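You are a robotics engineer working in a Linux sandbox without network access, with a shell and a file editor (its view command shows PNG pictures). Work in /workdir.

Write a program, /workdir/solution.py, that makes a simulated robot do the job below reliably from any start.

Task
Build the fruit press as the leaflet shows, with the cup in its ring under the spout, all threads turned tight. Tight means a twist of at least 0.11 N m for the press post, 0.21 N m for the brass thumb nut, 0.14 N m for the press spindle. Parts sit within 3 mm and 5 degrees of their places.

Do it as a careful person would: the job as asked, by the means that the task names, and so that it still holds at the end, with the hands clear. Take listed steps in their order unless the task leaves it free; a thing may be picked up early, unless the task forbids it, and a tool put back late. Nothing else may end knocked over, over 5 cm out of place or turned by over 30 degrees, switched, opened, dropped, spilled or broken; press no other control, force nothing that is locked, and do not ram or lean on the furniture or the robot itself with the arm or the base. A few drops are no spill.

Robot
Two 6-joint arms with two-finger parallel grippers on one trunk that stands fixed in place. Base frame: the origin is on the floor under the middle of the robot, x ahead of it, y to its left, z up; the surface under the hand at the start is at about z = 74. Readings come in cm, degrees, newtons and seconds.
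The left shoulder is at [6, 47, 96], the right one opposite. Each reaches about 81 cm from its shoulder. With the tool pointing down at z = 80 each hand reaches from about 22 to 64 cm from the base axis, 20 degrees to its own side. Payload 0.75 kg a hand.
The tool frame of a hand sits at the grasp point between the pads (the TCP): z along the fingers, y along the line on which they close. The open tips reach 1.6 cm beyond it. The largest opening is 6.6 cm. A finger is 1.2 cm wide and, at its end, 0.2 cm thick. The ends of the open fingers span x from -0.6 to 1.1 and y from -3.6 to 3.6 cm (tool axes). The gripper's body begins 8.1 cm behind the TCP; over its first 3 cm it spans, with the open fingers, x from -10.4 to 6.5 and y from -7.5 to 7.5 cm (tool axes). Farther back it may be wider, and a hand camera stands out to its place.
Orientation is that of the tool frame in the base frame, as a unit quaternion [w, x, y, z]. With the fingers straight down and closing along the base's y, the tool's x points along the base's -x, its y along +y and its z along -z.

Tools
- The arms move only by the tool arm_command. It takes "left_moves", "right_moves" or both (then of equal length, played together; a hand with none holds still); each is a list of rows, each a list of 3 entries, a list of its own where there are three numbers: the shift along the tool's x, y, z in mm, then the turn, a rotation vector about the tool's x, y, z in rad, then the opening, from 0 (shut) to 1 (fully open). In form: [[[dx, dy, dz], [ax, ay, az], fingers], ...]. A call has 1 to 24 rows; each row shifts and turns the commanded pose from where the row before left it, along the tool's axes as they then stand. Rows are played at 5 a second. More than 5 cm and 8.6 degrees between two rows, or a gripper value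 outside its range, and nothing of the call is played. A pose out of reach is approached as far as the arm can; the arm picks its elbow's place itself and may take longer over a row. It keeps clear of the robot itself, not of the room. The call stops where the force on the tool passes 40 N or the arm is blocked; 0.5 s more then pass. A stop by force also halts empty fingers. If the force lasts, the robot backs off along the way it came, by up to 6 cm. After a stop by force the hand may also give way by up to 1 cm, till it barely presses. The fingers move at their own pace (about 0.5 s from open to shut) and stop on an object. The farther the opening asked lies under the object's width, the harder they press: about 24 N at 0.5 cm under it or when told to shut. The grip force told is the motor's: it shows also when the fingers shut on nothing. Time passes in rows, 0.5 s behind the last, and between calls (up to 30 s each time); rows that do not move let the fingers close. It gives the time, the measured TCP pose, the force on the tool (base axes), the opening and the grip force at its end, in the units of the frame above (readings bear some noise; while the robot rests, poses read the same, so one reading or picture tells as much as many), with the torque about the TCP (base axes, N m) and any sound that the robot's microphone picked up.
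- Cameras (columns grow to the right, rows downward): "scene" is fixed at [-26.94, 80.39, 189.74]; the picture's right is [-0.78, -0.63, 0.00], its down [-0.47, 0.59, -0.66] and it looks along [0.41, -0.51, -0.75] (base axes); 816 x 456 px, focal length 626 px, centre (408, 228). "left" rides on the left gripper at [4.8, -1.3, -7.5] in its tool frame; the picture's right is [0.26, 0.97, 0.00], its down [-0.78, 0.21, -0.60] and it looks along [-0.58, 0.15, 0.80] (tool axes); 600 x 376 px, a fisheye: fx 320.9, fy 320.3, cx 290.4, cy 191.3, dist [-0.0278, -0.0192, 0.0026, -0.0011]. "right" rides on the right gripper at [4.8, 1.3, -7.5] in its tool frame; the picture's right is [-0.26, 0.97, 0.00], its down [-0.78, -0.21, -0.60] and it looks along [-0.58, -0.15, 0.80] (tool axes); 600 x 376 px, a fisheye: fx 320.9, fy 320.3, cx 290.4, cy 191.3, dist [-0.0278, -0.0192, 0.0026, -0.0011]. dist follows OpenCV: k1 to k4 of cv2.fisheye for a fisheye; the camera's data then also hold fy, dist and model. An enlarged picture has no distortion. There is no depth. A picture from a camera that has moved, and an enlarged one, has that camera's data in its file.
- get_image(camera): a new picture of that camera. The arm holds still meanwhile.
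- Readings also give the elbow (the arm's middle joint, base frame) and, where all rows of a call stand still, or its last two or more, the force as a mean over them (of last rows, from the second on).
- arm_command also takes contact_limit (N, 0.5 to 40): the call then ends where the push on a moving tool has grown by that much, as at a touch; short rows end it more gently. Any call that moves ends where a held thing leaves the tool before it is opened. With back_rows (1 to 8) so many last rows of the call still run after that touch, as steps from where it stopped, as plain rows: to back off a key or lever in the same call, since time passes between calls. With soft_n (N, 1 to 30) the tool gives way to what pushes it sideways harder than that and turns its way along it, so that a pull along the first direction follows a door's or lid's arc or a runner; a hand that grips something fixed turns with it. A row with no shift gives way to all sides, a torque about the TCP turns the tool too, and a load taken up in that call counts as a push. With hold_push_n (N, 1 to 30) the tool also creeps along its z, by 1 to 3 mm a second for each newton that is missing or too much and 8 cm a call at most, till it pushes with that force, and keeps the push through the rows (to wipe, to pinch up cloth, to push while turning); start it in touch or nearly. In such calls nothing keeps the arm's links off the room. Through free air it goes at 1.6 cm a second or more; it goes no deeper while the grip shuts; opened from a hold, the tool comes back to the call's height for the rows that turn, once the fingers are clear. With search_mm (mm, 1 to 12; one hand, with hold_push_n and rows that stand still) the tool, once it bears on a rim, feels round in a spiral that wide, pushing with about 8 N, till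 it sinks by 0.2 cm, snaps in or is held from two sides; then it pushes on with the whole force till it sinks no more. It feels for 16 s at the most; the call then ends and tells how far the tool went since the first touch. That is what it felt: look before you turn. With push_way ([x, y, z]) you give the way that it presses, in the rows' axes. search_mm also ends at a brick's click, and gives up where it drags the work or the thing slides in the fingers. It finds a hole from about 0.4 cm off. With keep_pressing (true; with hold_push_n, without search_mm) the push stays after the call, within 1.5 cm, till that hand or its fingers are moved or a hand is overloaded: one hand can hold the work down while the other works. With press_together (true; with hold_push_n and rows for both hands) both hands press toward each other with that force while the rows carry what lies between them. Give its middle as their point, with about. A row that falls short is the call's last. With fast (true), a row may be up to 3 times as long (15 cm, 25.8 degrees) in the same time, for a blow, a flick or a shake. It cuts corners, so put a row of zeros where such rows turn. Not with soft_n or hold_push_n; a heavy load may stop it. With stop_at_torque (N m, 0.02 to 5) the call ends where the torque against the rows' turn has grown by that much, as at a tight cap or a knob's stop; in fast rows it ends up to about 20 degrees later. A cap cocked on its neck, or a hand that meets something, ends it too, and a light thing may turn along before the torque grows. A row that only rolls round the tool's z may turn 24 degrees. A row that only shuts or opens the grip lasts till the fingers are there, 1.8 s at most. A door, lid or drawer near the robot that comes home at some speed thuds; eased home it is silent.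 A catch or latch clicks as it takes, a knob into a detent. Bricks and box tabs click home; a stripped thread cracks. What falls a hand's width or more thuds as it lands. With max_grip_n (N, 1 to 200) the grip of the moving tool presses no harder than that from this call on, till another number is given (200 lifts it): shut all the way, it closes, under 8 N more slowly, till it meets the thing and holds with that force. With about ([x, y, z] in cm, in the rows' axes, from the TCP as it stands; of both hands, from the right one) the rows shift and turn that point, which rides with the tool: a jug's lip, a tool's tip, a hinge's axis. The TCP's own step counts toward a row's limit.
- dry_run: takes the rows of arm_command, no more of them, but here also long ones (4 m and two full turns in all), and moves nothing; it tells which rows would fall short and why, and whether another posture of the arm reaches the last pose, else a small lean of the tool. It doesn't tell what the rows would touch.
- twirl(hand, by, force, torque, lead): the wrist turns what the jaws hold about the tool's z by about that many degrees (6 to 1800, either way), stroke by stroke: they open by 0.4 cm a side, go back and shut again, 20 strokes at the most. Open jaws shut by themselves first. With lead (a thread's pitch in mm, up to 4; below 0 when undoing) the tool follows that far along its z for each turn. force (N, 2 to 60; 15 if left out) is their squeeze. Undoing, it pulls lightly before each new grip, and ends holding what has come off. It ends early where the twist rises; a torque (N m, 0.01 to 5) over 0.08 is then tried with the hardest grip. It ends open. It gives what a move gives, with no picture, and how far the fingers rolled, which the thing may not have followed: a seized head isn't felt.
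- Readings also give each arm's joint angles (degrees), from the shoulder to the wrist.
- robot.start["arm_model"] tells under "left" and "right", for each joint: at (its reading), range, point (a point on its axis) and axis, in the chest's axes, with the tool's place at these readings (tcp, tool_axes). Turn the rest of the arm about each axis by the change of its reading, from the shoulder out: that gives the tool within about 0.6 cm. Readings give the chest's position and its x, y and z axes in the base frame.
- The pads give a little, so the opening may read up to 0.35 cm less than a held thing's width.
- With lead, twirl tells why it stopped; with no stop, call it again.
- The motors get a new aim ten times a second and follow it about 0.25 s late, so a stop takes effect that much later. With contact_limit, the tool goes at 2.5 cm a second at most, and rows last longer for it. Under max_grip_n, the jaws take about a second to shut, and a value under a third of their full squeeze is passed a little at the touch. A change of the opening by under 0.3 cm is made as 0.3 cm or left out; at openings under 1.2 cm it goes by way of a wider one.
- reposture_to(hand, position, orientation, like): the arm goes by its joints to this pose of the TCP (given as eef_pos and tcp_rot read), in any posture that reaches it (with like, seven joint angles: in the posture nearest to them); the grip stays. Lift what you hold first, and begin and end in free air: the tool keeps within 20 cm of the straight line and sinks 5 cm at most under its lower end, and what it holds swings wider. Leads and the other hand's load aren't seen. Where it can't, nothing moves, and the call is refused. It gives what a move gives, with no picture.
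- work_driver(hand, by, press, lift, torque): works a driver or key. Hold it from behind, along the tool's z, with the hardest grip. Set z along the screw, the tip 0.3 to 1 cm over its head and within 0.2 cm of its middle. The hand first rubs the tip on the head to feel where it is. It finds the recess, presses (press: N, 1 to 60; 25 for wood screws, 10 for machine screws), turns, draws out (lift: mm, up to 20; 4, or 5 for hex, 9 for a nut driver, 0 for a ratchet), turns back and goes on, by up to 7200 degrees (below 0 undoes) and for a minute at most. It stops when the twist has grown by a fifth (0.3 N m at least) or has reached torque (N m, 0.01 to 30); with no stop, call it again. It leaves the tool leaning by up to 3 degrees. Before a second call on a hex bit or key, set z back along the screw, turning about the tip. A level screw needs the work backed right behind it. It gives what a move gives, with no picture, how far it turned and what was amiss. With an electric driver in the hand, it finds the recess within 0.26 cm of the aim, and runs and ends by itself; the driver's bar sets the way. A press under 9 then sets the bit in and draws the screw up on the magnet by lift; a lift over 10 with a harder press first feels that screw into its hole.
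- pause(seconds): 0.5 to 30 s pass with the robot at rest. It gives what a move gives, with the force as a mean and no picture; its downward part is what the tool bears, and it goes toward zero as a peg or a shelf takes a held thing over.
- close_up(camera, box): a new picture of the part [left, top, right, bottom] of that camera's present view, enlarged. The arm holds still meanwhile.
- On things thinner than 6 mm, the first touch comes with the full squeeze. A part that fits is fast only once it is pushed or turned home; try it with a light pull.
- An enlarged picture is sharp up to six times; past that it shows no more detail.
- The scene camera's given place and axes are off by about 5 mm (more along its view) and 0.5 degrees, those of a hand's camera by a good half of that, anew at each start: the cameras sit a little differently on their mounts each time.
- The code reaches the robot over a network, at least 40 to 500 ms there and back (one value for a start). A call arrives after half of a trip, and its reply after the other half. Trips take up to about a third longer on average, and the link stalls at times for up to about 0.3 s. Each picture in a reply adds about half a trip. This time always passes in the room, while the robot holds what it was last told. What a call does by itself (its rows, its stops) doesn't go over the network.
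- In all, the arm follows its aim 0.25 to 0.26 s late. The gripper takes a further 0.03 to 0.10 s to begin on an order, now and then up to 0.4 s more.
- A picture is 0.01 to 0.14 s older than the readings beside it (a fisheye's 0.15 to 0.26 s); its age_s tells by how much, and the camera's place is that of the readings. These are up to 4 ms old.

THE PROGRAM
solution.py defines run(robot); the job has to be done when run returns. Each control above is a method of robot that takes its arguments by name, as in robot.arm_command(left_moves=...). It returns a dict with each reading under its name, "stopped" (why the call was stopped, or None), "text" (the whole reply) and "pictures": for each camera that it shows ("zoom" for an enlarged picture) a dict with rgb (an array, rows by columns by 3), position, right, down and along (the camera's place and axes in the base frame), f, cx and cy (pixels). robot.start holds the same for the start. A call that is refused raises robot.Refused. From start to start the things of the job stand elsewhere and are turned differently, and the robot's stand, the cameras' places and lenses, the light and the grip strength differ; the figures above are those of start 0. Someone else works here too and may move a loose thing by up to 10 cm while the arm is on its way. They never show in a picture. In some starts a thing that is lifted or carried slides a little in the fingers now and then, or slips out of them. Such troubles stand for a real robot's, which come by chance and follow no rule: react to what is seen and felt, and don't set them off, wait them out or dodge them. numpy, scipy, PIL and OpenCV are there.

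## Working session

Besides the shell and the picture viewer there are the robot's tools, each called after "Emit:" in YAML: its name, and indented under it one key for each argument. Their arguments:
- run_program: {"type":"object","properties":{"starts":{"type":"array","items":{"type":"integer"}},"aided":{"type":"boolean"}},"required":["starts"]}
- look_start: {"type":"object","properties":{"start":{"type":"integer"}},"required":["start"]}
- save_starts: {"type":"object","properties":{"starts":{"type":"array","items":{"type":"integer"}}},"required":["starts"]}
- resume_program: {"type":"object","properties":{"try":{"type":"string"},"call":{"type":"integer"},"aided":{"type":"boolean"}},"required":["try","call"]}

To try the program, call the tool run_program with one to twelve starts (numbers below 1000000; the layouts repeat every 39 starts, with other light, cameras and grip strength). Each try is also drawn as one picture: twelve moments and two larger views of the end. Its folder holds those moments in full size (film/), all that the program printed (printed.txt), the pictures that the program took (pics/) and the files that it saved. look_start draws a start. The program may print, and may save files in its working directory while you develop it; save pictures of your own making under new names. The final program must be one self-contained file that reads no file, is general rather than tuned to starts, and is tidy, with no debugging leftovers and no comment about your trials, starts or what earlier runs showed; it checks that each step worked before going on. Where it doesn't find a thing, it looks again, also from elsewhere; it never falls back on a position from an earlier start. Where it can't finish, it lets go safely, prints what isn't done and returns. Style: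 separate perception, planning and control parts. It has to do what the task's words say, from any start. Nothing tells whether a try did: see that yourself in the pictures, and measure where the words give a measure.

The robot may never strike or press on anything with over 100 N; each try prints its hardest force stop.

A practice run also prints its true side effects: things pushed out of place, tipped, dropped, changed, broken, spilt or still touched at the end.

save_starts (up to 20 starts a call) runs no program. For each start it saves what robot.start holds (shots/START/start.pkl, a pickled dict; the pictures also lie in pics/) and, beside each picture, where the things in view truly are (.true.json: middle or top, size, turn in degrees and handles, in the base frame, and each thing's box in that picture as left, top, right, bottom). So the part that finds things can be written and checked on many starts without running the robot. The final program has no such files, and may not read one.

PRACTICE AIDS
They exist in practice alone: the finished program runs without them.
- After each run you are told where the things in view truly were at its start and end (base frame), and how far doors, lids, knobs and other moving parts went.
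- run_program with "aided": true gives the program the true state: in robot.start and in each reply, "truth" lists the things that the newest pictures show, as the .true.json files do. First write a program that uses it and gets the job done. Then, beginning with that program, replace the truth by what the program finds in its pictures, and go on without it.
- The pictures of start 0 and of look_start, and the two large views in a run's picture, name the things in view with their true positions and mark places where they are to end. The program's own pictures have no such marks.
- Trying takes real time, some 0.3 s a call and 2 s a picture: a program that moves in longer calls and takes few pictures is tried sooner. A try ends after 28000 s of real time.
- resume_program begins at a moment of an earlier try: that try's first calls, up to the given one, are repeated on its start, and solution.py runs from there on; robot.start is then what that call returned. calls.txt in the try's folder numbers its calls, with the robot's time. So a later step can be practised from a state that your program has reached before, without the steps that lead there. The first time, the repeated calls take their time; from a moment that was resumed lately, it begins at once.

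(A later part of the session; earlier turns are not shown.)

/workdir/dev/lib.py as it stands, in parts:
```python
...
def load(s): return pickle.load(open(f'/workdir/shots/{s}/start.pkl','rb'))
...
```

```bash
cd /workdir; export OMP_NUM_THREADS=1 OPENBLAS_NUM_THREADS=1; for s in 279 297; do grep -A1 "search spindle" runs/048_start$s/notes.txt | grep -v "^--" | cut -c1-150; grep "loose" runs/048_start$s/notes.txt | cut -c1-200; ls runs/048_start$s/show | tail -5; done; python - <<'EOF'
import pickle,numpy as np
S=pickle.load(open('/workdir/dev/spindles.pkl','rb')); print(S[6].round(2),S[24].round(2))
EOF
sed -n '/^def likely_places/,/^class /p' src/d_vision.py
```

```text
[68] search spindle supports=[0.   0.22]
[68] found at=[51.87 60.08 75.15] yaw=-111.09 lean=91.30
[97] search spindle supports=[0.14 0.19]
[97] found at=[72.35 30.76 74.71] yaw=-147.99 lean=85.75
[123] search spindle supports=[0.18 0.19]
[123] found at=[51.85 60.12 75.47] yaw=-109.89 lean=93.60
[152] search spindle supports=[0.15 0.17]
[152] found at=[72.15 30.53 74.26] yaw=-150.15 lean=79.72
[178] search spindle supports=[0.13 0.23]
[178] found at=[72.17 30.83 75.31] yaw=-150.13 lean=92.81
[207] search spindle supports=[0.12 0.2 ]
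[207] found at=[71.77 30.35 74.59] yaw=-153.41 lean=85.90
0030_press_right.jpg
0032_press_right.jpg
0034_press_right.jpg
0037_press_right.jpg
0040_press_right.jpg
[72] search spindle supports=[0.06 0.23]
[72] found at=[ 58.95 -11.3   74.53] yaw=-17.33 lean=82.94
[101] search spindle supports=[0.06 0.22]
[101] found at=[ 66.25 -12.51  74.71] yaw=-105.21 lean=85.26
[134] search spindle supports=[0.23 0.22]
[134] found at=[ 49.51 -20.94  74.46] yaw=92.60 lean=1.54
[163] search spindle supports=[0.3  0.22]
[163] found at=[ 49.49 -20.73  74.46] yaw=92.53 lean=1.47
[195] search spindle supports=[0.07 0.24]
[195] found at=[ 58.89 -11.37  74.53] yaw=-17.22 lean=83.42
[224] search spindle supports=[0.07 0.23]
[224] found at=[ 59.13 -10.81  74.97] yaw=-20.78 lean=87.21
[105] loose spindle supports=[0.19 0.15] counts=[94. 99.] err=[ -0.11  -0.9   -0.2   -0.06 -10.31  -3.32] lean=84.03
[167] loose spindle supports=[0.32 0.09] counts=[58. 82.] err=[-0.14 -0.48 -0.37 -2.66  4.91 -0.52] lean=4.60
[228] loose spindle supports=[0.15 0.13] counts=[107. 107.] err=[-0.06  0.21  0.34  3.9   1.71  5.4 ] lean=90.80
0040_press_right.jpg
0043_press_right.jpg
0105_loose_spindle.jpg
0167_loose_spindle.jpg
0228_loose_spindle.jpg
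def likely_places(picture, shape, area, yaws=None, level=TABLE, cell=0.3, count=4):
    """Poses at which an upright shape may stand in the area (middle, half sizes), judged by key edges and colours.

    The picture is laid flat at each height that matters, so that moving the shape only shifts its pattern."""
    keys = shape.keys[np.linspace(0, len(shape.keys) - 1, min(len(shape.keys), 110)).astype(int)]
    spots = np.array([point for _, point in shape.spots])
    border = int(norm(np.vstack([keys[:, :2], spots[:, :2]]), axis=1).max() / cell) + 2
    middle, half = np.asarray(area[0][:2]), (np.ones(2) * area[1] / cell).astype(int)
    x, y = np.meshgrid(*(middle[i] + cell * np.arange(-half[i] - border, half[i] + border + 1) for i in (0, 1)))
    soft = cv2.GaussianBlur(picture.rgb, (0, 0), max(0.5, 0.45 * cell * picture.focal / norm(picture.camera[:3, 3] - [*middle, level])))
    layers = {}

    def layer(z):
        if z not in layers:
            at = picture.pixels(moved(inv(picture.camera), np.stack([x, y, 0 * x + level + z], -1))).astype(np.float32)
            hidden = cv2.dilate(cv2.remap(picture.covered, at, None, cv2.INTER_NEAREST, borderValue=1), np.ones((3, 3)))
            flat = cv2.remap(soft, at, None, cv2.INTER_LINEAR).astype(np.float32)
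            slopes = cv2.Sobel(flat, -1, 1, 0) / 8, cv2.Sobel(flat, -1, 0, 1) / 8
            across = [np.abs(slopes[1] * math.cos(a) - slopes[0] * math.sin(a)).max(2) for a in np.arange(8) * np.pi / 8]
            maps = {k: cv2.GaussianBlur((across[k] - across[k - 4]) / (across[k] + across[k - 4] + 4), (0, 0), 0.6)
                    for k in range(8)}
            maps.update({name: cv2.remap(picture.colours[name], at, None, cv2.INTER_LINEAR) / np.float32(255) - 0.7
                         for name in {name for name, _ in shape.spots}})
            layers[z] = {name: np.where(hidden, np.float32(0), values) for name, values in maps.items()}
        return layers[z]

    yaws = (np.arange(0, shape.period, 4.0) if shape.period else [0.0]) if yaws is None else yaws
    scores = np.zeros((len(yaws), 2 * half[1] + 1, 2 * half[0] + 1), np.float32)
    for score, yaw in zip(scores, yaws):
        ways = np.round((np.degrees(np.arctan2(keys[:, 4], keys[:, 3])) + yaw) / 22.5).astype(int) % 8
        for points, names in ((keys[:, :3], ways), (spots, [name for name, _ in shape.spots])):
            total = np.zeros_like(score)
            for (u, v), z, name in zip(np.round(moved(turn("z", yaw), points)[:, :2] / cell).astype(int) + border,
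                                       np.round(points[:, 2] * 2) / 2, names):
                total += layer(z)[name][v:v + score.shape[0], u:u + score.shape[1]]
            score += total / len(points)
    best, turned, places = scores.max(0), scores.argmax(0), []
    for _ in range(count):
        v, u = np.unravel_index(best.argmax(), best.shape)
        if best[v, u] > 0:
            places.append((best[v, u], standing(*(middle + cell * ([u, v] - half)), level, yaws[turned[v, u]])))
        cv2.circle(best, (int(u), int(v)), int(1.5 / cell), -1.0, -1)
    return places


def fisheye_slopes(lens, pixels):
    """The directions, as slopes against the camera's axis, in which pixels of a hand's camera look."""
    plain = (pixels - [lens["cx"], lens["cy"]]) / [lens["f"], lens["fy"]]
    bent = angle = norm(plain, axis=-1, keepdims=True) + 1e-9
    for _ in range(6):
        angle = bent / np.polyval([*lens["dist"][::-1], 1], angle ** 2)
    return plain / bent * np.tan(angle)


class Zoom:Traceback (most recent call last):
  File "<stdin>", line 2, in <module>
KeyError: 6
```

View /workdir/runs/048_start279/film.png

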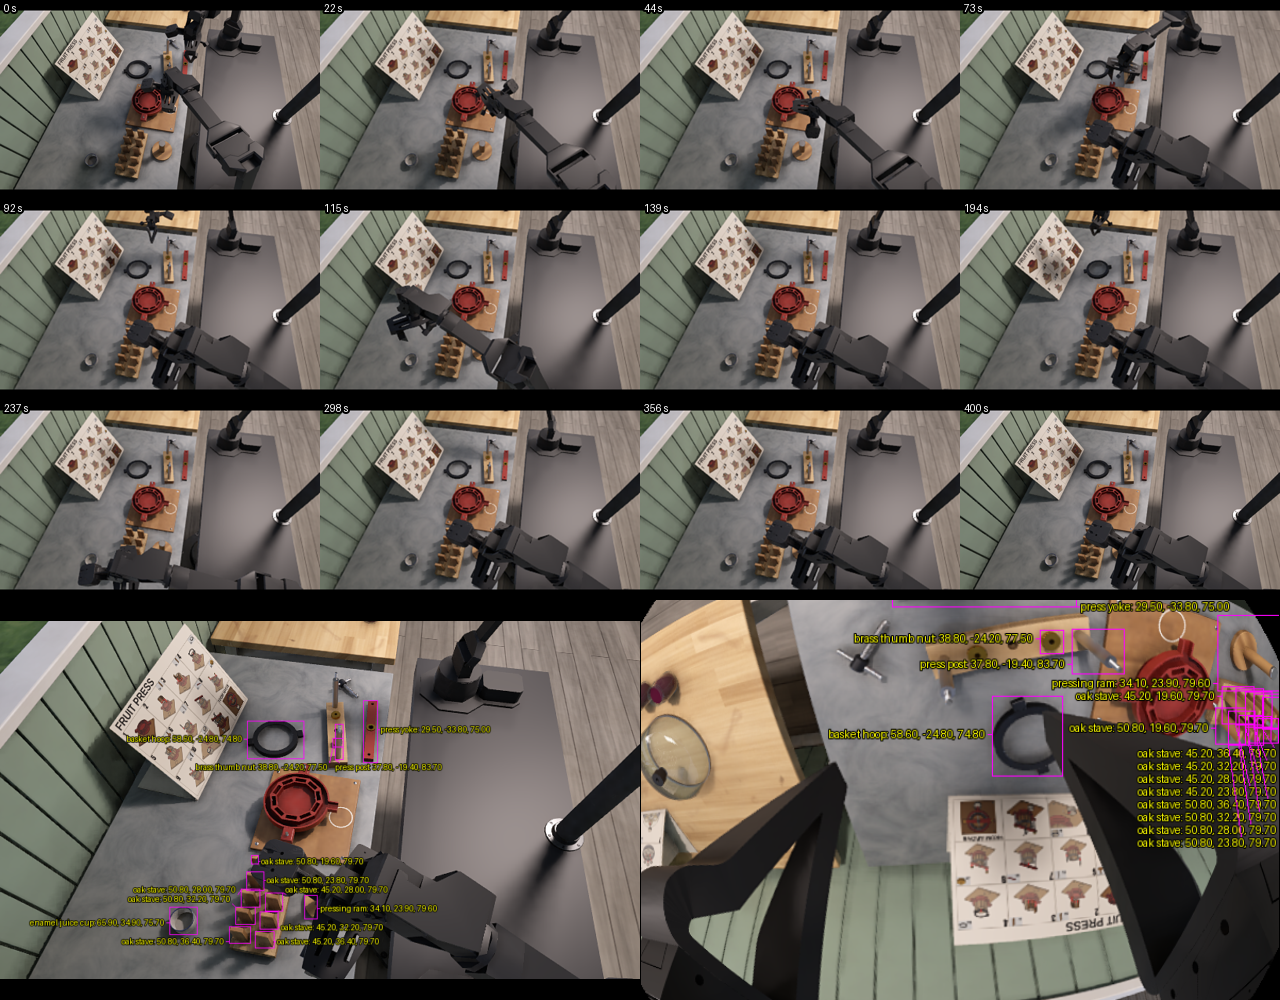

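```bash
cd /workdir; ls; cat src/e_scene.py
```

```text
dev
pics
runs
shots
solution.py
src
start0
tools
view
# ======================================================================================================================
# Perception: what is where
# ======================================================================================================================

class Part:
    """A thing of the job. It stands free at a pose, or has a seat in a rack or the press, or is held in a hand.

    If it is missing, it has only the pose at which it was last seen; if it had been in a hand, it may have fallen."""

    def __init__(self, name, shape):
        self.name, self.shape = name, shape
        self.pose = self.rack = self.seat = self.target = self.taken_at = self.last_seen = None
        self.fallen, self.failures = False, dict.fromkeys(SIDES, 0)

    @property
    def solids(self):
        return [] if self.pose is None else placed(self.pose, self.shape.solids)


class Top(namedtuple("Top", "level low high")):
    """A level area, between its lowest and highest corner."""

    def has(self, place):
        return (self.low < place[:2]).all() and (place[:2] < self.high).all()

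    def around(self, place, within):
        return self._replace(low=np.maximum(self.low, place[:2] - within), high=np.minimum(self.high, place[:2] + within))


class World:
    """All that is known about the bench."""

    def __init__(self, calibration):
        self.calibration = calibration
        self.base = Part("base", BASE)
        self.stave_rack, self.post_rack = Part("stave rack", STAVE_RACK), Part("post rack", POST_RACK)
        self.staves = self._racked("stave", STAVE, self.stave_rack, STAVE_SEATS)
        self.posts = self._racked("post", POST, self.post_rack, POST_SEATS)
        self.nuts = self._racked("nut", NUT, self.post_rack, NUT_SEATS)
        self.hoop, self.ram, self.yoke = Part("hoop", HOOP), Part("ram", RAM), Part("yoke", YOKE)
        self.spindle, self.cup, self.leaflet = Part("spindle", SPINDLE), Part("cup", CUP), Part("leaflet", LEAFLET)
        self.loose = [self.stave_rack, self.post_rack, self.hoop, self.ram, self.yoke, self.cup, self.leaflet, self.spindle]
        self.parts = [self.base, *self.loose, *self.staves, *self.posts, *self.nuts]
        self.surveyed = False

    @staticmethod
    def _racked(name, shape, rack, seats):
        parts = [Part(f"{name} {k + 1}", shape) for k in range(len(seats))]
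        for part, seat in zip(parts, seats):
            part.rack, part.seat = rack, seat
        return parts

    @property
    def press(self):
        return self.calibration.press

    def contents(self, rack):
        return [part for part in self.parts if part.rack is rack]

    def shape_of(self, part, without=None):
        """A part's shape with whatever stands in it."""
        return part.shape.joined([(inner.shape, inner.seat) for inner in self.contents(part) if inner is not without])

    def put(self, part, frame):
        part.pose = frame
        for inner in self.contents(part):
            inner.pose = None if frame is None else frame @ inner.seat

    def build_in(self, part, seat, target):
        part.rack, part.seat, part.pose, part.target = self.base, seat, self.press @ seat, target

    def take_out(self, part, frame):
        """Takes note that a part is in no seat, but has this pose."""
        part.rack = part.seat = part.target = None
        self.put(part, frame)

    def settle(self, part, frame, target):
        """Takes note of where a part is seen, in its place or not."""
        self.take_out(part, frame)
        if target.holds(part.shape, inv(self.press) @ frame):
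            self.build_in(part, inv(self.press) @ frame, target)

    def lose(self, part, frame):
        part.last_seen, part.fallen = frame, part.taken_at is not None
        self.take_out(part, None)

    @property
    def missing(self):
        return [part for part in self.parts if part.last_seen is not None]

    def seated(self, target):
        return next((part for part in self.parts if part.target is target), None)

    def supply(self, shape):
        """The parts of a shape that are still to be built in; one that has come out of its rack goes first."""
        parts = [part for part in self.parts if part.shape is shape and not part.target]
        return [part for part in parts if not part.rack][:1] or parts

    def has_twin(self, part, frame):
        """Whether another part of the same shape already fills much of the room that a part would take at a pose."""
        twins = Solids([solid for other in self.parts if other.shape is part.shape and other is not part for solid in other.solids])
        return np.mean(twins.clearance(moved(frame, balls_in(part.shape.solids)[:, :3])[:, None], 0, 1) < 0.3) > 0.3

    def vacancy(self, part, rest=np.eye(4)):
        """The test whether a part, in one of its rests, could be at a pose without being deep in another part."""
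        others, balls = Solids(self.part_solids([part, *self.contents(part)])), balls_in(placed(rest, self.shape_of(part).solids))
        return lambda frame: (others.clearance(moved(frame, balls[:, :3])[None], balls[:, 3], 1)[0] > -1.3
                              and not self.has_twin(part, frame @ rest))

    def part_solids(self, without=()):
        self.put(self.base, self.press)
        return [solid for part in self.parts if part not in without for solid in part.solids]

    def tops(self):
        """The level tops on which loose parts may rest, the bench first."""
        middle = self.press[:2, 3]
        tops = [Top(TABLE, middle - [25, 63], middle + [40, 63]), Top(TABLE + BOARD_TOP, middle - [19, 17], middle + [13, 17])]
        if self.surveyed:
            racks = [corners_of(rack.solids[0]) for rack in (self.stave_rack, self.post_rack)]
            tops += [Top(rack[:, 2].max(), rack[:, :2].min(0) - 2, rack[:, :2].max(0) + 2) for rack in racks]
            tops.append(Top(TABLE + SLOT_TOP, middle - 10, middle + 10))
        return tops

    def grounded(self, shape, frame, eye):
        """A measured pose, moved along the line of sight onto a top that it seems to be just over or under."""
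        balls = balls_in(shape.solids)
        lows = moved(frame, balls[:, :3]) - np.outer(balls[:, 3], UP)
        low, sight = lows[lows[:, 2].argmin()], eye - moved(frame, shape.middle)
        rises = [top.level - low[2] for top in self.tops() if top.has(low) and abs(top.level - low[2]) < 0.6]
        return pose(sight / sight[2] * min(rises, key=abs, default=max(0, TABLE - low[2]))) @ frame

    def obstacles(self, without=()):
        """Everything that an arm has to keep off, with all the room that parts not yet found might fill."""
        x, y = self.press[:2, 3]
        solids = room_solids(self.press) + self.part_solids(without)
        solids += [tube(17, (0, 14), frame=standing(*part.last_seen[:2, 3], TABLE)) for part in self.missing]
        if not self.surveyed:
            solids.append(block((0, 200), both(200), (0, TABLE + 17)))
        if self.leaflet.pose is None:
            solids.append(block((x + 17, 200), (y - 60, y + 5), (0, TABLE + 27)))
        return solids


Finding = namedtuple("Finding", "pose support share")
NOTHING = Finding(np.eye(4), 0.0, 0.0)
LEAFLET_YAWS = np.arange(-40, 41, 2.0)
UPRIGHT, LYING = spread([0.6, 0.6, 0.12], [0.3, 0.3, 3]), spread([0.6, 0.6, 0.5], [10, 6, 4])
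LEANING = spread([0.8, 0.8, 0.5], [11, 11, 4])

# The support at which a part counts as found, and at which a likeness is worth a closer look.
FOUND, FAINT = 0.42, 0.22

# How far a load may be from where the fingers took it, ever wider: its slide, its lean toward a pad and its swing.
LOAD_DOUBTS = (0.25, 1.2, 3), (0.3, 1.2, 7), (0.6, 3, 14), (0.8, 5, 25)


def footprint(picture, top):
    """The middle and half sizes of the piece of a top that a picture shows, or None."""
    cells = np.stack(grid(*(np.arange(top.low[i], top.high[i] + 1, 2.0) for i in (0, 1)), top.level + 2), 1)
    cells = cells[picture.shows(np.eye(4), cells), :2]
    return ((cells.min(0) + cells.max(0)) / 2, np.ptp(cells, axis=0) / 2 + 3) if len(cells) > 12 else None


def finding_in(picture, shape, guess, doubt):
    """How well a shape, fitted near a guess, agrees with the edges and colours of one picture."""
    fit = fit_shape([picture], shape, guess, doubt)
    share = fit.seen / len(shape.edges)
    colour = min(colour_shares(picture, shape, fit.pose).values(), default=0)
    return Finding(fit.pose, fit.support * min(1, 0.2 + colour), share * (fit.seen >= 20))


def confirmed(pictures, shape, guess, doubt):
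    """Fits a shape in each picture by itself, as the cameras' poses disagree a little, and blends what they find."""
    findings = [finding_in(picture, shape, guess, doubt) for picture in pictures]
    supports, shares = np.array([finding[1:] for finding in findings]).T
    weights = shares * supports ** 4 + 1e-9
    twist = weights @ to_twist(inv(guess) @ np.array([finding.pose for finding in findings])) / weights.sum()
    return Finding(guess @ from_twist(twist), shares ** 2 @ supports / ((shares ** 2).sum() + 0.02), shares.sum())


def find_shape(pictures, shape, tops, vacant=lambda frame: True, doubt=UPRIGHT, yaws=None):
    """The vacant pose on one of some tops at which a shape agrees best with some pictures."""
    leads, spots = [], np.array([point for _, point in shape.spots])
    for picture, top in itertools.product(pictures, tops):
        area = footprint(picture, top)
        leads += [(score, frame, picture) for score, frame in (likely_places(picture, shape, area, yaws, top.level) if area else ())
                  if top.has(frame[:3, 3]) and picture.shows(frame, spots).mean() > 0.25 and vacant(frame)]
    findings = [finding_in(picture, shape, guess, doubt) for _, guess, picture in sorted(leads, key=lambda lead: -lead[0])[:10]]
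    distinct = []
    for finding in sorted(findings, key=lambda finding: -finding.support * finding.share / (finding.share + 0.1)):
        if len(distinct) < 3 and all(norm(finding.pose[:3, 3] - other[:3, 3]) > 1.5 for other in distinct):
            distinct.append(finding.pose)
    return max((confirmed(pictures, shape, guess, doubt) for guess in distinct), key=lambda found: found.support, default=NOTHING)


class Eyes:
    """Takes pictures with the hands' cameras and keeps the calibration and the world up to date with them."""

    def __init__(self, robot, world, arms):
        self.robot, self.world, self.arms, self.calibration = robot, world, arms, world.calibration
        self.zoom = Zoom(robot.start["pictures"]["left"])
        self.scene = self.press_in_scene = None

    def _aim(self, picture, without=()):
        """Gives a picture its camera's true pose and all that may hide something from it, but for some parts."""
        without = [inner for part in without for inner in (part, *self.world.contents(part))]
        if picture.anchored is None:
            picture.camera = self.arms[picture.hand].chain.camera(picture.joints)
        else:
            picture.camera = self.world.press @ picture.anchored
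        picture.hiders = picture.robot_solids + room_solids(self.world.press)[1:2] + self.world.part_solids(without)
        picture.hiders += [solid for part, solids in picture.loads if part not in without for solid in solids]
        return picture

    def photograph(self, hand, points, margin=0.04, without=()):
        """An enlarged picture that holds some points."""
        arm, mount = self.arms[hand], self.arms[hand].chain.mount
        box = self.zoom.box_for(moved(inv(arm.tool @ mount), points), margin)
        picture = Picture(self.robot.close_up(camera=hand, box=box)["pictures"]["zoom"])
        picture.hand, picture.joints, picture.anchored = hand, arm.joints, None
        for sign in (1, -1):
            picture.cover(moved(inv(mount), finger_corners(arm.width, sign, (1.7, -4.4, -5.6))), 0.012 * picture.focal)
        picture.robot_solids = [solid for other in self.arms.values() if other is not arm
                                for solid in other.solids]
        picture.loads = [(other.load, other.load_solids) for other in self.arms.values() if other.load]
        return self._aim(picture, without)

    def _from_scene(self, data):
        """A picture of the scene camera, with the arms covered up."""
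        picture = Picture(data)
        for solid in (solid for arm in self.arms.values() for solid in arm.solids):
            picture.cover(moved(inv(picture.camera), corners_of(solid)), 1)
        picture.hand, picture.robot_solids, picture.loads = "scene", [], []
        return picture

    def overview(self, reply):
        """Finds the press roughly in the picture of the scene camera. Tells whether that worked."""
        self.scene = self._from_scene(reply["pictures"]["scene"])
        found = find_shape([self.scene], BASE, [Top(TABLE, (25, -25), (72, 35))], doubt=spread([1, 1, 0.3], [0.4, 0.4, 3]),
                           yaws=np.arange(-20, 21, 4.0))
        if found.support > 0.25:
            self.calibration.expect(found.pose[:2, 3], 2.0 if found.support > 0.55 else 4.0)
        return found.support > 0.55

    def align_scene(self):
        """Measures where the scene camera takes the press to be, once the press's true place is known."""
        self.press_in_scene = press = self.world.press
        fit = fit_shape([self.overlook(press[:3, 3], 18)], BASE, press, spread([1.5, 1.5, 0.7], [0.4, 0.4, 1]))
        note("scene", support=fit.support, err=to_twist(inv(press) @ fit.pose))
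        if fit.support > 0.5:
            self.press_in_scene = fit.pose

    def overlook(self, place, within):
        """An enlarged piece of the scene camera's view that shows the bench round a place."""
        points = corners_of(block(both(within), both(within), (0, within), standing(*place[:2], TABLE)))
        pixels = self.scene.pixels(moved(inv(self.scene.stated), points)).clip(0, self.scene.size).astype(int)
        box = [*pixels.min(0).tolist(), *pixels.max(0).tolist()]
        picture = self._from_scene(self.robot.close_up(camera="scene", box=box)["pictures"]["zoom"])
        picture.anchored = inv(self.press_in_scene) @ picture.stated
        return picture

    def sight_press(self, hand):
        """Looks at the press and calibrates with it. Tells whether it was seen."""
        calibration, arm = self.calibration, self.arms[hand]
        doubt = calibration.doubt(hand, arm.joints)
        off = math.sqrt(np.trace(doubt[:3, :3])) + 10 * math.sqrt(np.trace(doubt[3:, 3:]))
        corners = [corners_of(solid) for solid in BASE.solids if off > 0.3 or solid[0][2, 3] > 2]
        picture = self.photograph(hand, moved(calibration.press, np.vstack(corners)), 0.02 + min(0.3, off / 50), [self.world.base])
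        fit = fit_shape([picture], BASE, calibration.press, 2 * doubt)
        if fit.support < 0.7 and off > 0.25:
            area, yaws = (calibration.press[:3, 3], min(30, 3 + 2 * off)), yaw_of(calibration.press) + np.arange(-9, 10, 3.0)
            leads = [lead for lift in (-3, -1.5, 0, 1.5, 3) for lead in likely_places(picture, BASE, area, yaws, TABLE + lift, 0.4, 2)]
            fits = [fit_shape([picture], BASE, guess, spread(1, 3)) for _, guess in sorted(leads, key=lambda lead: -lead[0])[:3]]
            fit = max([fit, *fits], key=lambda fit: fit.support * (fit.seen >= 60))
        note("press", hand, off=off, support=fit.support, seen=fit.seen, err=to_twist(inv(calibration.press) @ fit.pose) * [1, 1, 1, 57, 57, 57], show=(picture, BASE, fit.pose), quiet=off < 0.3 and fit.support > 0.7)
        if fit.seen < 60 or fit.support < (0.7 if off > 0.25 else 0.55):
            return False
        calibration.add(hand, arm.joints, inv(picture.camera) @ fit.pose, fit.information)
        return True

    def at_press(self, hand, part, points):
        """A close picture of a part by the press, its camera anchored to the rest of the press as it shows there."""
        world, picture = self.world, self.photograph(hand, points, 0.15, [self.world.base])
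        shape, doubt = world.shape_of(world.base, part), self.calibration.doubt(hand, picture.joints)
        picture.hiders += part.solids
        fit = fit_shape([picture], shape, world.press, 3 * doubt)
        note("anchor", hand, support=fit.support, seen=fit.seen, err=to_twist(inv(world.press) @ fit.pose) * [1, 1, 1, 57, 57, 57], show=(picture, shape, fit.pose))
        if fit.seen >= 40 and fit.support > 0.45:
            seen = inv(picture.camera) @ fit.pose
            if fit.support > 0.6:
                self.calibration.add(hand, picture.joints, seen, fit.information)
            picture.anchored = inv(seen)
        return picture

    def measure(self, part, pictures, guess, doubts):
        """The pose of a part that is about where it is guessed to be, or None. A wider doubt has to pay off."""
        pictures, fit = [self._aim(picture, [part]) for picture in pictures], None
        for doubt in doubts:
            if fit is None or fit.support < 0.75:
                wider = fit_shape(pictures, part.shape, guess, doubt)
                fit = wider if fit is None or (wider.support > fit.support + 0.05 and wider.seen > 0.7 * fit.seen) else fit
        for picture in pictures:
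            note("measure", part.name, picture.hand, support=fit.support, seen=fit.seen, err=to_twist(inv(guess) @ fit.pose) * [1, 1, 1, 57, 57, 57], show=(picture, part.shape, fit.pose))
        return fit.pose if fit.seen >= 12 and fit.support > part.shape.least_support else None

    def measure_loose(self, part, pictures, guess):
        """The pose of a loose part that lies roughly as guessed, or None.

        The pictures' cameras disagree a little, so each picture judges the result by itself."""
        shape, pictures = part.shape, [self._aim(picture, [part]) for picture in pictures]

        def fitted(shown, start, shifts, degrees):
            return fit_shape(shown, shape, start, spread_about(start, pose(moved(start, shape.middle)), shifts, degrees))

        rough = max((fitted(pictures, guess @ slide, 0.7, 7) for slide in shape.slides), key=lambda fit: fit.support * fit.seen ** 0.25)
        frame = fitted(pictures, rough.pose, 0.3, 4).pose
        supports, counts = np.array([fitted([picture], frame, 0.1, 0.5)[2:] for picture in pictures]).T
        note("loose", part.name, supports=supports, counts=counts, err=to_twist(inv(guess) @ frame) * [1, 1, 1, 57, 57, 57], lean=lean_of(frame), show=(pictures[-1], shape, frame))
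        if counts.sum() < 12 or np.average(supports, weights=counts) < shape.least_support:
            return None
        return self.world.grounded(shape, frame, pictures[0].camera[:3, 3])

    def measure_load(self, arm, pictures):
        """Measures how a hand holds its load. Tells whether the load was seen."""
        pads = arm.tool @ shift(PAD_MIDDLE, 0, 1.0)
        for guess in arm.load_pose @ arm.load.shape.slides:
            seen = self.measure(arm.load, pictures, guess, [spread_about(guess, pads, [slide, 0.1, slide], [lean, swing, 1.2])
                                                            for slide, lean, swing in LOAD_DOUBTS])
            if seen is not None:
                arm.in_tool = inv(arm.tool) @ seen
                return True
        return False

    def locate(self, hand, part):
        """Looks closely at a part, and at the rack that it stands in. Tells whether it is still about there."""
        world = self.world
        picture = self.photograph(hand, moved(part.pose, part.shape.corners), 0.25 if part.rack else 0.1)
        if part.rack:
            stages = [(part.rack, world.shape_of(part.rack), [0.6, 0.6, 0.12], [0.3, 0.3, 3]),
                      (part, part.shape, [0.1, 0.1, 0.05], [1.5, 1.5, 2])]
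        elif lean_of(part.pose) < 20:
            stages = [(part, part.shape, [0.6, 0.6, 0.12], [1, 1, 3])]
        else:
            stages = [(part, part.shape, [0.4, 0.4, 0.08], [1, 1, 3])]
        for seen, shape, shifts, degrees in stages:
            doubt = spread_about(seen.pose, pose(moved(seen.pose, seen.shape.middle)), shifts, degrees)
            fit = fit_shape([self._aim(picture, [seen])], shape, seen.pose, doubt)
            note("locate", seen.name, support=fit.support, colour=colour_shares(picture, seen.shape, fit.pose, 4).get(seen.shape.telltale, 1), seen=fit.seen, err=to_twist(inv(seen.pose) @ fit.pose) * [1, 1, 1, 57, 57, 57], show=(picture, shape, fit.pose))
            telltale = colour_shares(picture, seen.shape, fit.pose, 4).get(seen.shape.telltale, 1) if lean_of(fit.pose) < 45 else 1
            if fit.seen < 12 or fit.support < seen.shape.least_support - 0.05 or telltale < 0.5:
                return False
            world.put(seen, fit.pose)
        return True

    def locate_load(self, arm, holder):
        """The pose at which one hand's camera sees the other hand's load, or None."""
        guess, part = holder.load_pose, holder.load
        picture = self.photograph(arm.hand, moved(guess, part.shape.corners), 0.1)
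        return self.measure(part, [picture], guess, [spread_about(guess, holder.tool, shifts, degrees)
                                                     for shifts, degrees in ((0.3, 2), (0.5, 5))])

    def scan(self, hand):
        """A wide picture of what lies beyond the fingers."""
        return self.photograph(hand, moved(self.arms[hand].chain.camera(self.arms[hand].joints), [(-0.65, -1.1, 1), (0.65, 0.2, 1)]), 0)

    def search(self, part, pictures, near=None, guesses=()):
        """The best likeness of a loose part in some pictures: at a guessed pose, near a place or anywhere."""
        world = self.world
        tops = [top if near is None else top.around(near, 16) for top in world.tops()]
        pictures = [self._aim(picture, [part]) for picture in pictures]
        findings = [confirmed(pictures, part.shape, guess, spread([0.4, 0.4, 0.4], [2, 2, 3])) for guess in guesses]
        if part is world.spindle:
            findings.append(self._racked_spindle(pictures))
        else:
            findings += [find_shape(pictures, world.shape_of(part), tops if world.surveyed else tops[:1], world.vacancy(part), doubt,
                                    LEAFLET_YAWS if part is world.leaflet else None) for doubt in (UPRIGHT, LEANING)[:1 + part.fallen]]
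        rests = [(rest, 1.0) for rest in part.shape.rests if world.surveyed or part is world.spindle]
        for rest, weight in rests + [(rest, 0.85) for rest in part.shape.overturns if part.fallen]:
            found = find_shape(pictures, part.shape.laid(rest), tops, world.vacancy(part, rest), LYING)
            findings.append(Finding(found.pose @ rest, weight * found.support, found.share))
        note("search", part.name, supports=np.array([f.support for f in findings]))
        found = max((found for found in findings if not world.has_twin(part, found.pose)), key=lambda found: found.support, default=NOTHING)
        note("found", at=found.pose[:3, 3], yaw=yaw_of(found.pose), lean=lean_of(found.pose), show=(pictures[-1], part.shape, found.pose) if world.surveyed else None)
        return found

    def _racked_spindle(self, pictures):
        if self.world.post_rack.pose is None:
            return NOTHING
        upright, doubt = self.world.post_rack.pose @ SPINDLE_SEAT, spread([0.4, 0.4, 0.15], [1, 1, 10])
        picture = max(pictures, key=lambda picture: picture.shows(upright, SPINDLE.edges[:, :3]).sum())
        turned = [finding_in(picture, SPINDLE, upright @ turn("z", yaw), doubt) for yaw in range(0, 180, 20)]
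        return confirmed(pictures, SPINDLE, max(turned, key=lambda found: found.support).pose, doubt)
```

```bash
cd /workdir; cat runs/048_start279/printed.txt | head -60; cat runs/048_start279/notes.txt | head -80; ls runs/048_start279 runs/048_start279/state runs/048_start279/show
```

```text
 FAIL survey 97 Again: the spindle is not found.

 FAIL survey 152 Again: the spindle is not found.

 FAIL survey 207 Not done, since the spindle is not found: stave at 54 degrees, stave at 18 degrees, stave at -18 degrees, stave at -54 degrees, stave at -90 degrees, stave at -126 degrees, stave at -162 degrees, stave at 162 degrees, stave at 126 degrees, stave at 90 degrees, hoop, ram, left post, right post, yoke, left nut, right nut, spindle, cup.

calls 207 cpu 81
[6] press left off=5.91 support=0.85 seen=722 err=[ 1.15  1.4  -0.21  1.44  0.7   0.21]
[8] press left off=0.94 support=0.83 seen=718 err=[-0.29  0.16 -0.12  0.53  0.29 -0.03]
[11] press left off=0.65 support=0.87 seen=687 err=[-0.16 -0.12 -0.12 -0.31  0.47 -0.32]
[13] press left off=0.38 support=0.83 seen=691 err=[ 0.04 -0.11  0.08 -0.14  0.01 -0.1 ]
[15] press left off=0.24 support=0.84 seen=649 err=[-0.03 -0.06  0.01  0.12  0.08 -0.  ]
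[17] press left off=0.27 support=0.86 seen=655 err=[-0.03  0.12 -0.1   0.17 -0.07  0.07]
[19] press left off=0.19 support=0.87 seen=601 err=[ 0.04  0.01  0.02  0.12 -0.12  0.01]
[24] press right off=5.13 support=0.85 seen=718 err=[ 0.06  1.42  0.26  0.53 -1.65  2.01]
[26] press right off=0.68 support=0.85 seen=700 err=[-0.25  0.12  0.1  -0.04  0.04 -0.09]
[30] press right off=0.51 support=0.87 seen=678 err=[-0.07 -0.03 -0.04  0.12  0.    0.13]
[32] press right off=0.37 support=0.81 seen=707 err=[ 0.12 -0.12  0.04 -0.2  -0.2  -0.24]
[34] press right off=0.46 support=0.78 seen=695 err=[-0.03  0.05  0.03  0.03 -0.02  0.06]
[37] press right off=0.25 support=0.86 seen=663 err=[-0.04  0.11  0.04  0.17  0.05  0.06]
[40] press right off=0.21 support=0.89 seen=587 err=[-0.01 -0.01 -0.02  0.01 -0.11 -0.03]
[43] scene support=0.92 err=[-1.17  0.47  0.19 -0.    0.01  0.01]
[68] search stave rack supports=[0.7]
[68] found at=[48.43 27.47 73.99] yaw=89.29 lean=0.06
[68] search post rack supports=[0.41]
[68] found at=[ 39.64 -30.19  73.89] yaw=101.11 lean=0.14
[68] search hoop supports=[0.53]
[68] found at=[ 58.35 -25.5   73.96] yaw=112.18 lean=0.27
[68] search ram supports=[0.76]
[68] found at=[34.51 23.58 73.88] yaw=0.00 lean=0.15
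[68] search yoke supports=[0.76]
[68] found at=[ 29.13 -34.11  73.83] yaw=92.96 lean=0.25
[68] search cup supports=[0.65]
[68] found at=[66.41 34.11 74.13] yaw=-0.00 lean=0.17
[68] search leaflet supports=[0.73]
[68] found at=[ 73.86 -20.68  73.98] yaw=-4.41 lean=0.03
[68] search spindle supports=[0.   0.22]
[68] found at=[51.87 60.08 75.15] yaw=-111.09 lean=91.30
[97] search post rack supports=[0.45]
[97] found at=[ 39.64 -30.21  73.9 ] yaw=101.07 lean=0.06
[97] search spindle supports=[0.14 0.19]
[97] found at=[72.35 30.76 74.71] yaw=-147.99 lean=85.75
[97] trouble the spindle is not found 
[98] scene support=0.92 err=[-1.17  0.47  0.19 -0.    0.01  0.01]
[123] search spindle supports=[0.18 0.19]
[123] found at=[51.85 60.12 75.47] yaw=-109.89 lean=93.60
[152] search spindle supports=[0.15 0.17]
[152] found at=[72.15 30.53 74.26] yaw=-150.15 lean=79.72
[152] trouble the spindle is not found 
[153] scene support=0.92 err=[-1.17  0.47  0.19 -0.    0.01  0.01]
[178] search spindle supports=[0.13 0.23]
[178] found at=[72.17 30.83 75.31] yaw=-150.13 lean=92.81
[207] search spindle supports=[0.12 0.2 ]
[207] found at=[71.77 30.35 74.59] yaw=-153.41 lean=85.90
runs/048_start279:
calls.pkl
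calls.txt
film
film.png
notes.txt
pics
printed.txt
show
solution.py
state

runs/048_start279/show:
0006_press_left.jpg
0008_press_left.jpg
0011_press_left.jpg
0013_press_left.jpg
0015_press_left.jpg
0017_press_left.jpg
0019_press_left.jpg
0024_press_right.jpg
0026_press_right.jpg
0030_press_right.jpg
0032_press_right.jpg
0034_press_right.jpg
0037_press_right.jpg
0040_press_right.jpg

runs/048_start279/state:
152_stucksurvey.pkl
207_stucksurvey.pkl
97_stucksurvey.pkl
```

```bash
cd /workdir; sed -n 1,215p src/h_job.py
```

```text
# ======================================================================================================================
# The job
# ======================================================================================================================

SHORT_STROKE, FIRM_TWIST, CRANK_PUSH, ARM_FRICTION = 35, 0.24, 8.0, 10.0

# How far a part may be from where it was left.
IN_SEAT, ON_BOARD = spread([0.1, 0.1, 0.3], [2, 2, 3]), spread([0.25, 0.25, 0.05], [0.3, 0.3, 3])
ON_STUD, IN_BUSH = spread([0.03, 0.03, 0.3], [0.2, 0.2, 2]), spread([0.05, 0.05, 0.12], [0.7, 0.7, 10])

# Rounds of the first look: where, from the press, each hand's camera looks on its own side, where the scene's camera
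# looks, and the least support of a finding that is followed up.
SURVEYS = [(((-12, 10), (14, 12), (14, 38), (-8, 46), (-6, 28)), ((28, -25),), FOUND),
           (((-14, 22), (4, 18), (22, 26), (6, 52), (-14, 56)), ((0, -42), (0, -10), (0, 22), (0, 50), (28, 10)), FAINT)]


class Job:
    def __init__(self, robot):
        start = robot.start
        self.robot = robot
        self.calibration = Calibration({hand: inv(tool_reading(start, hand)) @ Picture(start["pictures"][hand]).stated for hand in SIDES})
        self.arms = {}
        self.arms.update({hand: Arm(robot, chain, self.arms) for hand, chain in self.calibration.chains.items()})
        self.world = World(self.calibration)
        self.eyes = Eyes(robot, self.world, self.arms)

    def other(self, arm):
        return self.arms[other_hand(arm.hand)]

    def nearest(self, place):
        return min(self.arms.values(), key=lambda arm: norm(arm.chain.stand[:3, 3] - place))

    @property
    def holder(self):
        return next((arm for arm in self.arms.values() if arm.load), None)

    def space(self, arm, opening=None, without=()):
        """The room that an arm has as things stand."""
        other, load = self.other(arm), arm.load and placed(arm.in_tool, arm.load.shape.solids)
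        solids = self.world.obstacles(without) + other.solids + other.load_solids
        return Space(arm.chain, solids, max(arm.width, arm.opening) if opening is None else opening, load)

    def make_room(self, arm, postures):
        """Parks the other arm if it is in the way of some postures."""
        other = self.other(arm)
        if not other.load and Space(arm.chain, other.solids).clearance(postures).min() < 3:
            self.park(other)

    def route(self, arm, joints, margin, keep=0.85):
        """A free way to a posture, if possible one that keeps the load upright; or None."""
        space, upright = self.space(arm), arm.load and arm.in_tool[:3, 2]
        choices = [(upright, 0.35), (upright, np.pi), ()] if arm.load else [()]
        paths = (space.route(arm.joints, joints, margin, keep, *choice) for choice in choices)
        return next((path for path in paths if path is not None), None)

    def go(self, arm, joints, margin=2.5):
        """Takes an arm to a posture on a free way."""
        if np.isnan(joints).any():
            raise Stuck(f"the place is out of the {arm.hand} arm's reach")
        if np.abs(joints - arm.joints).max() < 0.01:
            return
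        if not arm.in_step:
            arm.get_in_step()
        self.make_room(arm, joints[None])
        path = self.route(arm, joints, margin)
        if path is None and np.abs(joints - parking(arm.hand)).max() > 5:
            self.park(self.other(arm))
            path = self.route(arm, joints, margin)
        if path is None:
            path = self.route(arm, joints, margin, 0.3)
        if path is None:
            raise Stuck(f"no free way for the {arm.hand} arm")
        if not arm.follow(path, 0.8 if arm.load else 1.0):
            raise Stuck(f"the {arm.hand} arm was stopped on its way")

    def park(self, arm):
        if np.abs(arm.joints - parking(arm.hand)).max() > 5:
            self.go(arm, parking(arm.hand))
            arm.get_in_step()

    def wake(self):
        """Brings both hands over the bench; one that starts by the wall or beyond it first climbs clear of it."""
        sure = self.eyes.overview(self.robot.start)
        for arm in self.arms.values():
            aside = arm.tool[1, 3] - self.world.press[1, 3]
            if aside > 45:
                if aside < 72 and arm.tool[2, 3] < WALL_TOP - 2:
                    arm.follow(np.linspace(arm.joints, arm.joints + [20, 0, 0, 0, 0, 0], 9), 0.5)
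                arm.follow(way_up(arm.chain, arm.joints, WALL_TOP + 9), 0.5)
                arm.follow(np.linspace(arm.joints, np.where([1, 0, 0, 0, 0, 1], parking(arm.hand), arm.joints), 30))
            arm.follow(np.linspace(arm.joints, parking(arm.hand), 30))
            arm.get_in_step()
        if not sure:
            self.eyes.overview(self.robot.get_image(camera="scene"))

    def calibrate(self, arm):
        """Looks at the press from postures that differ as much as they can."""
        hand, calibration = arm.hand, self.calibration
        tried = [arm.joints]
        while len(tried) < 15:
            count = sum(sighting.hand == hand for sighting in calibration.sightings)
            if count >= 7:
                return
            margin = 5.0 if count < 2 else 3.0
            postures, far = viewpoints(self.space(arm), moved(calibration.press, (-2, 0, 5)), (26, 32, 40), margin)
            novelty = norm((postures[:, None] - tried) * [2, 1.5, 1, 0.7, 1, 0.5], axis=2).min(1)
            downward = -arm.chain.tool(postures)[:, 2, 2]
            merit = np.minimum(novelty, 40 + 30 * count) - far - 0.12 * np.abs(postures - arm.joints).max(1)
            tried.append(postures[(merit + 100 * downward / (1 + count)).argmax()])
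            self.go(arm, tried[-1], margin)
            self.eyes.sight_press(hand)
        raise Stuck(f"the {hand} camera does not find the press")

    def look_at(self, arm, target, distances, avoid=()):
        """Moves a camera to look down at a point, if it can from a place that differs from those to avoid."""
        postures, far = viewpoints(self.space(arm), target, distances)
        if len(postures):
            tools = arm.chain.tool(postures)
            merit = -150 * tools[:, 2, 2] - far - 0.15 * np.abs(postures - arm.joints).max(1)
            for place in avoid:
                merit -= 6 * (15 - norm((tools @ arm.chain.mount)[:, :3, 3] - place, axis=1)).clip(0)
            self.go(arm, postures[merit.argmax()])
        return len(postures) > 0

    def scrutinise(self, part, frame):
        """The pose of a part as measured from two places close by, or None if it does not have about the given one."""
        middle, pictures = moved(frame, part.shape.middle), []
        arm = self.nearest(middle)
        for _ in range(2):
            if self.look_at(arm, middle, (17, 20, 24, 32), [picture.camera[:3, 3] for picture in pictures]):
                pictures.append(self.eyes.photograph(arm.hand, moved(frame, part.shape.corners), 0.25, [part]))
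        return self.eyes.measure_loose(part, pictures, frame) if pictures else None

    def recognise(self, part, found, least):
        """The pose of a finding that has some least support, or None. A faint one has to bear a look from close by."""
        if found.support < least:
            return None
        return found.pose if found.support > FOUND else self.scrutinise(part, found.pose)

    def survey(self):
        """Calibrates both arms and finds all parts; for those that do not show at once, it looks from other places."""
        world, pictures = self.world, []
        for arm in self.arms.values():
            self.calibrate(arm)
            self.park(arm)
        self.eyes.align_scene()
        for spots, overlooked, least in SURVEYS:
            for arm in self.arms.values():
                for x, y in spots:
                    if self.look_at(arm, moved(world.press, (x, y * SIDES[arm.hand], 2)), (40, 46)):
                        pictures.append(self.eyes.scan(arm.hand))
                self.park(arm)
            pictures += [self.eyes.overlook(moved(world.press, (x, y, 0)), 20) for x, y in overlooked]
            for part in world.loose:
                if part.pose is None:
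                    world.put(part, self.recognise(part, self.eyes.search(part, pictures), FOUND if part is world.leaflet else least))
            unseen = [part for part in world.loose if part.pose is None and part is not world.leaflet]
            self.pictures = pictures
            if not unseen:
                world.surveyed = True
                return
        raise Stuck(f"the {unseen[0].name} is not found")

    def lost(self, part, sign):
        """Takes note that a part is not where it was thought to be, and gives the trouble to raise."""
        self.world.lose(part, part.pose)
        return Stuck(f"the {part.name} has to be found again: {sign}")

    def find(self, part, target):
        """Looks for a missing part from several places: first about where it was last seen, then all over the bench."""
        world, near, pictures = self.world, moved(part.last_seen, part.shape.middle), []
        guesses = [frame for frame in (part.last_seen, part.taken_at, world.press @ target.seats[0], world.press @ target.home)
                   if frame is not None and norm(frame[:2, 3] - near[:2]) < 8]
        all_over = [moved(world.press, (x, y * side, 0)) for side in (1, -1) for x, y in SURVEYS[0][0]]
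        for spots, about, least in (([near] * 2, near, FOUND), ([near], near, FAINT), (all_over, None, FAINT)):
            for x, y, _ in spots:
                spot = np.array([x, y, TABLE + 2])
                arm = self.nearest(spot)
                if self.look_at(arm, spot, (36, 42), [picture.camera[:3, 3] for picture in pictures]):
                    pictures.append(self.eyes.scan(arm.hand))
            seen = self.recognise(part, self.eyes.search(part, pictures, about, guesses), least) if pictures else None
            if seen is not None:
                part.last_seen = None
                world.settle(part, seen, target)
                return
        raise Stuck(f"the {part.name} is not found")

    def study(self, part):
        """If a part has fallen or does not stand upright, measures it from close by, as it may lean on something."""
        seen = self.scrutinise(part, part.pose) if part.fallen or lean_of(part.pose) > 20 else part.pose
        if seen is None:
            raise self.lost(part, "it no longer lies where it did")
        part.pose = seen

    def close_on(self, arm, part, frame, grip):
        """From a little way back, shuts the fingers on a part that has some pose. Tells whether they hold it."""
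        goal = frame @ grip.tool
        arm.line(goal @ shift(z=-1.8), 0.5)
        arm.approach(goal, -1.2 * goal[:3, 2], [(PAD_MIDDLE, 0, 1.0)], 0.2, 4)
        if arm.stopped:
            return False
        error = to_twist(inv(goal) @ arm.tool)
        arm.open_to(0)
        note("closed", part.name, width=arm.width, wanted=grip.width, error=error * [1, 1, 1, 57, 57, 57], grip=self.robot.last[arm.hand + "_gripper_force"])
        if not -0.45 < arm.width - grip.width < 0.25:
            return False
        arm.load, arm.load_width, arm.in_tool = part, arm.width, inv(grip.tool @ from_twist(error * [1, 0, 1, 0, 1, 0]))
        return True

    def let_go(self, arm):
        arm.load = None
        if not arm.opening:
            arm.open_to(opening_for(arm.width + 0.1, RELEASE_GAP))
        arm.withdraw(2, 0.25)
        arm.withdraw(3, 0.5)
```

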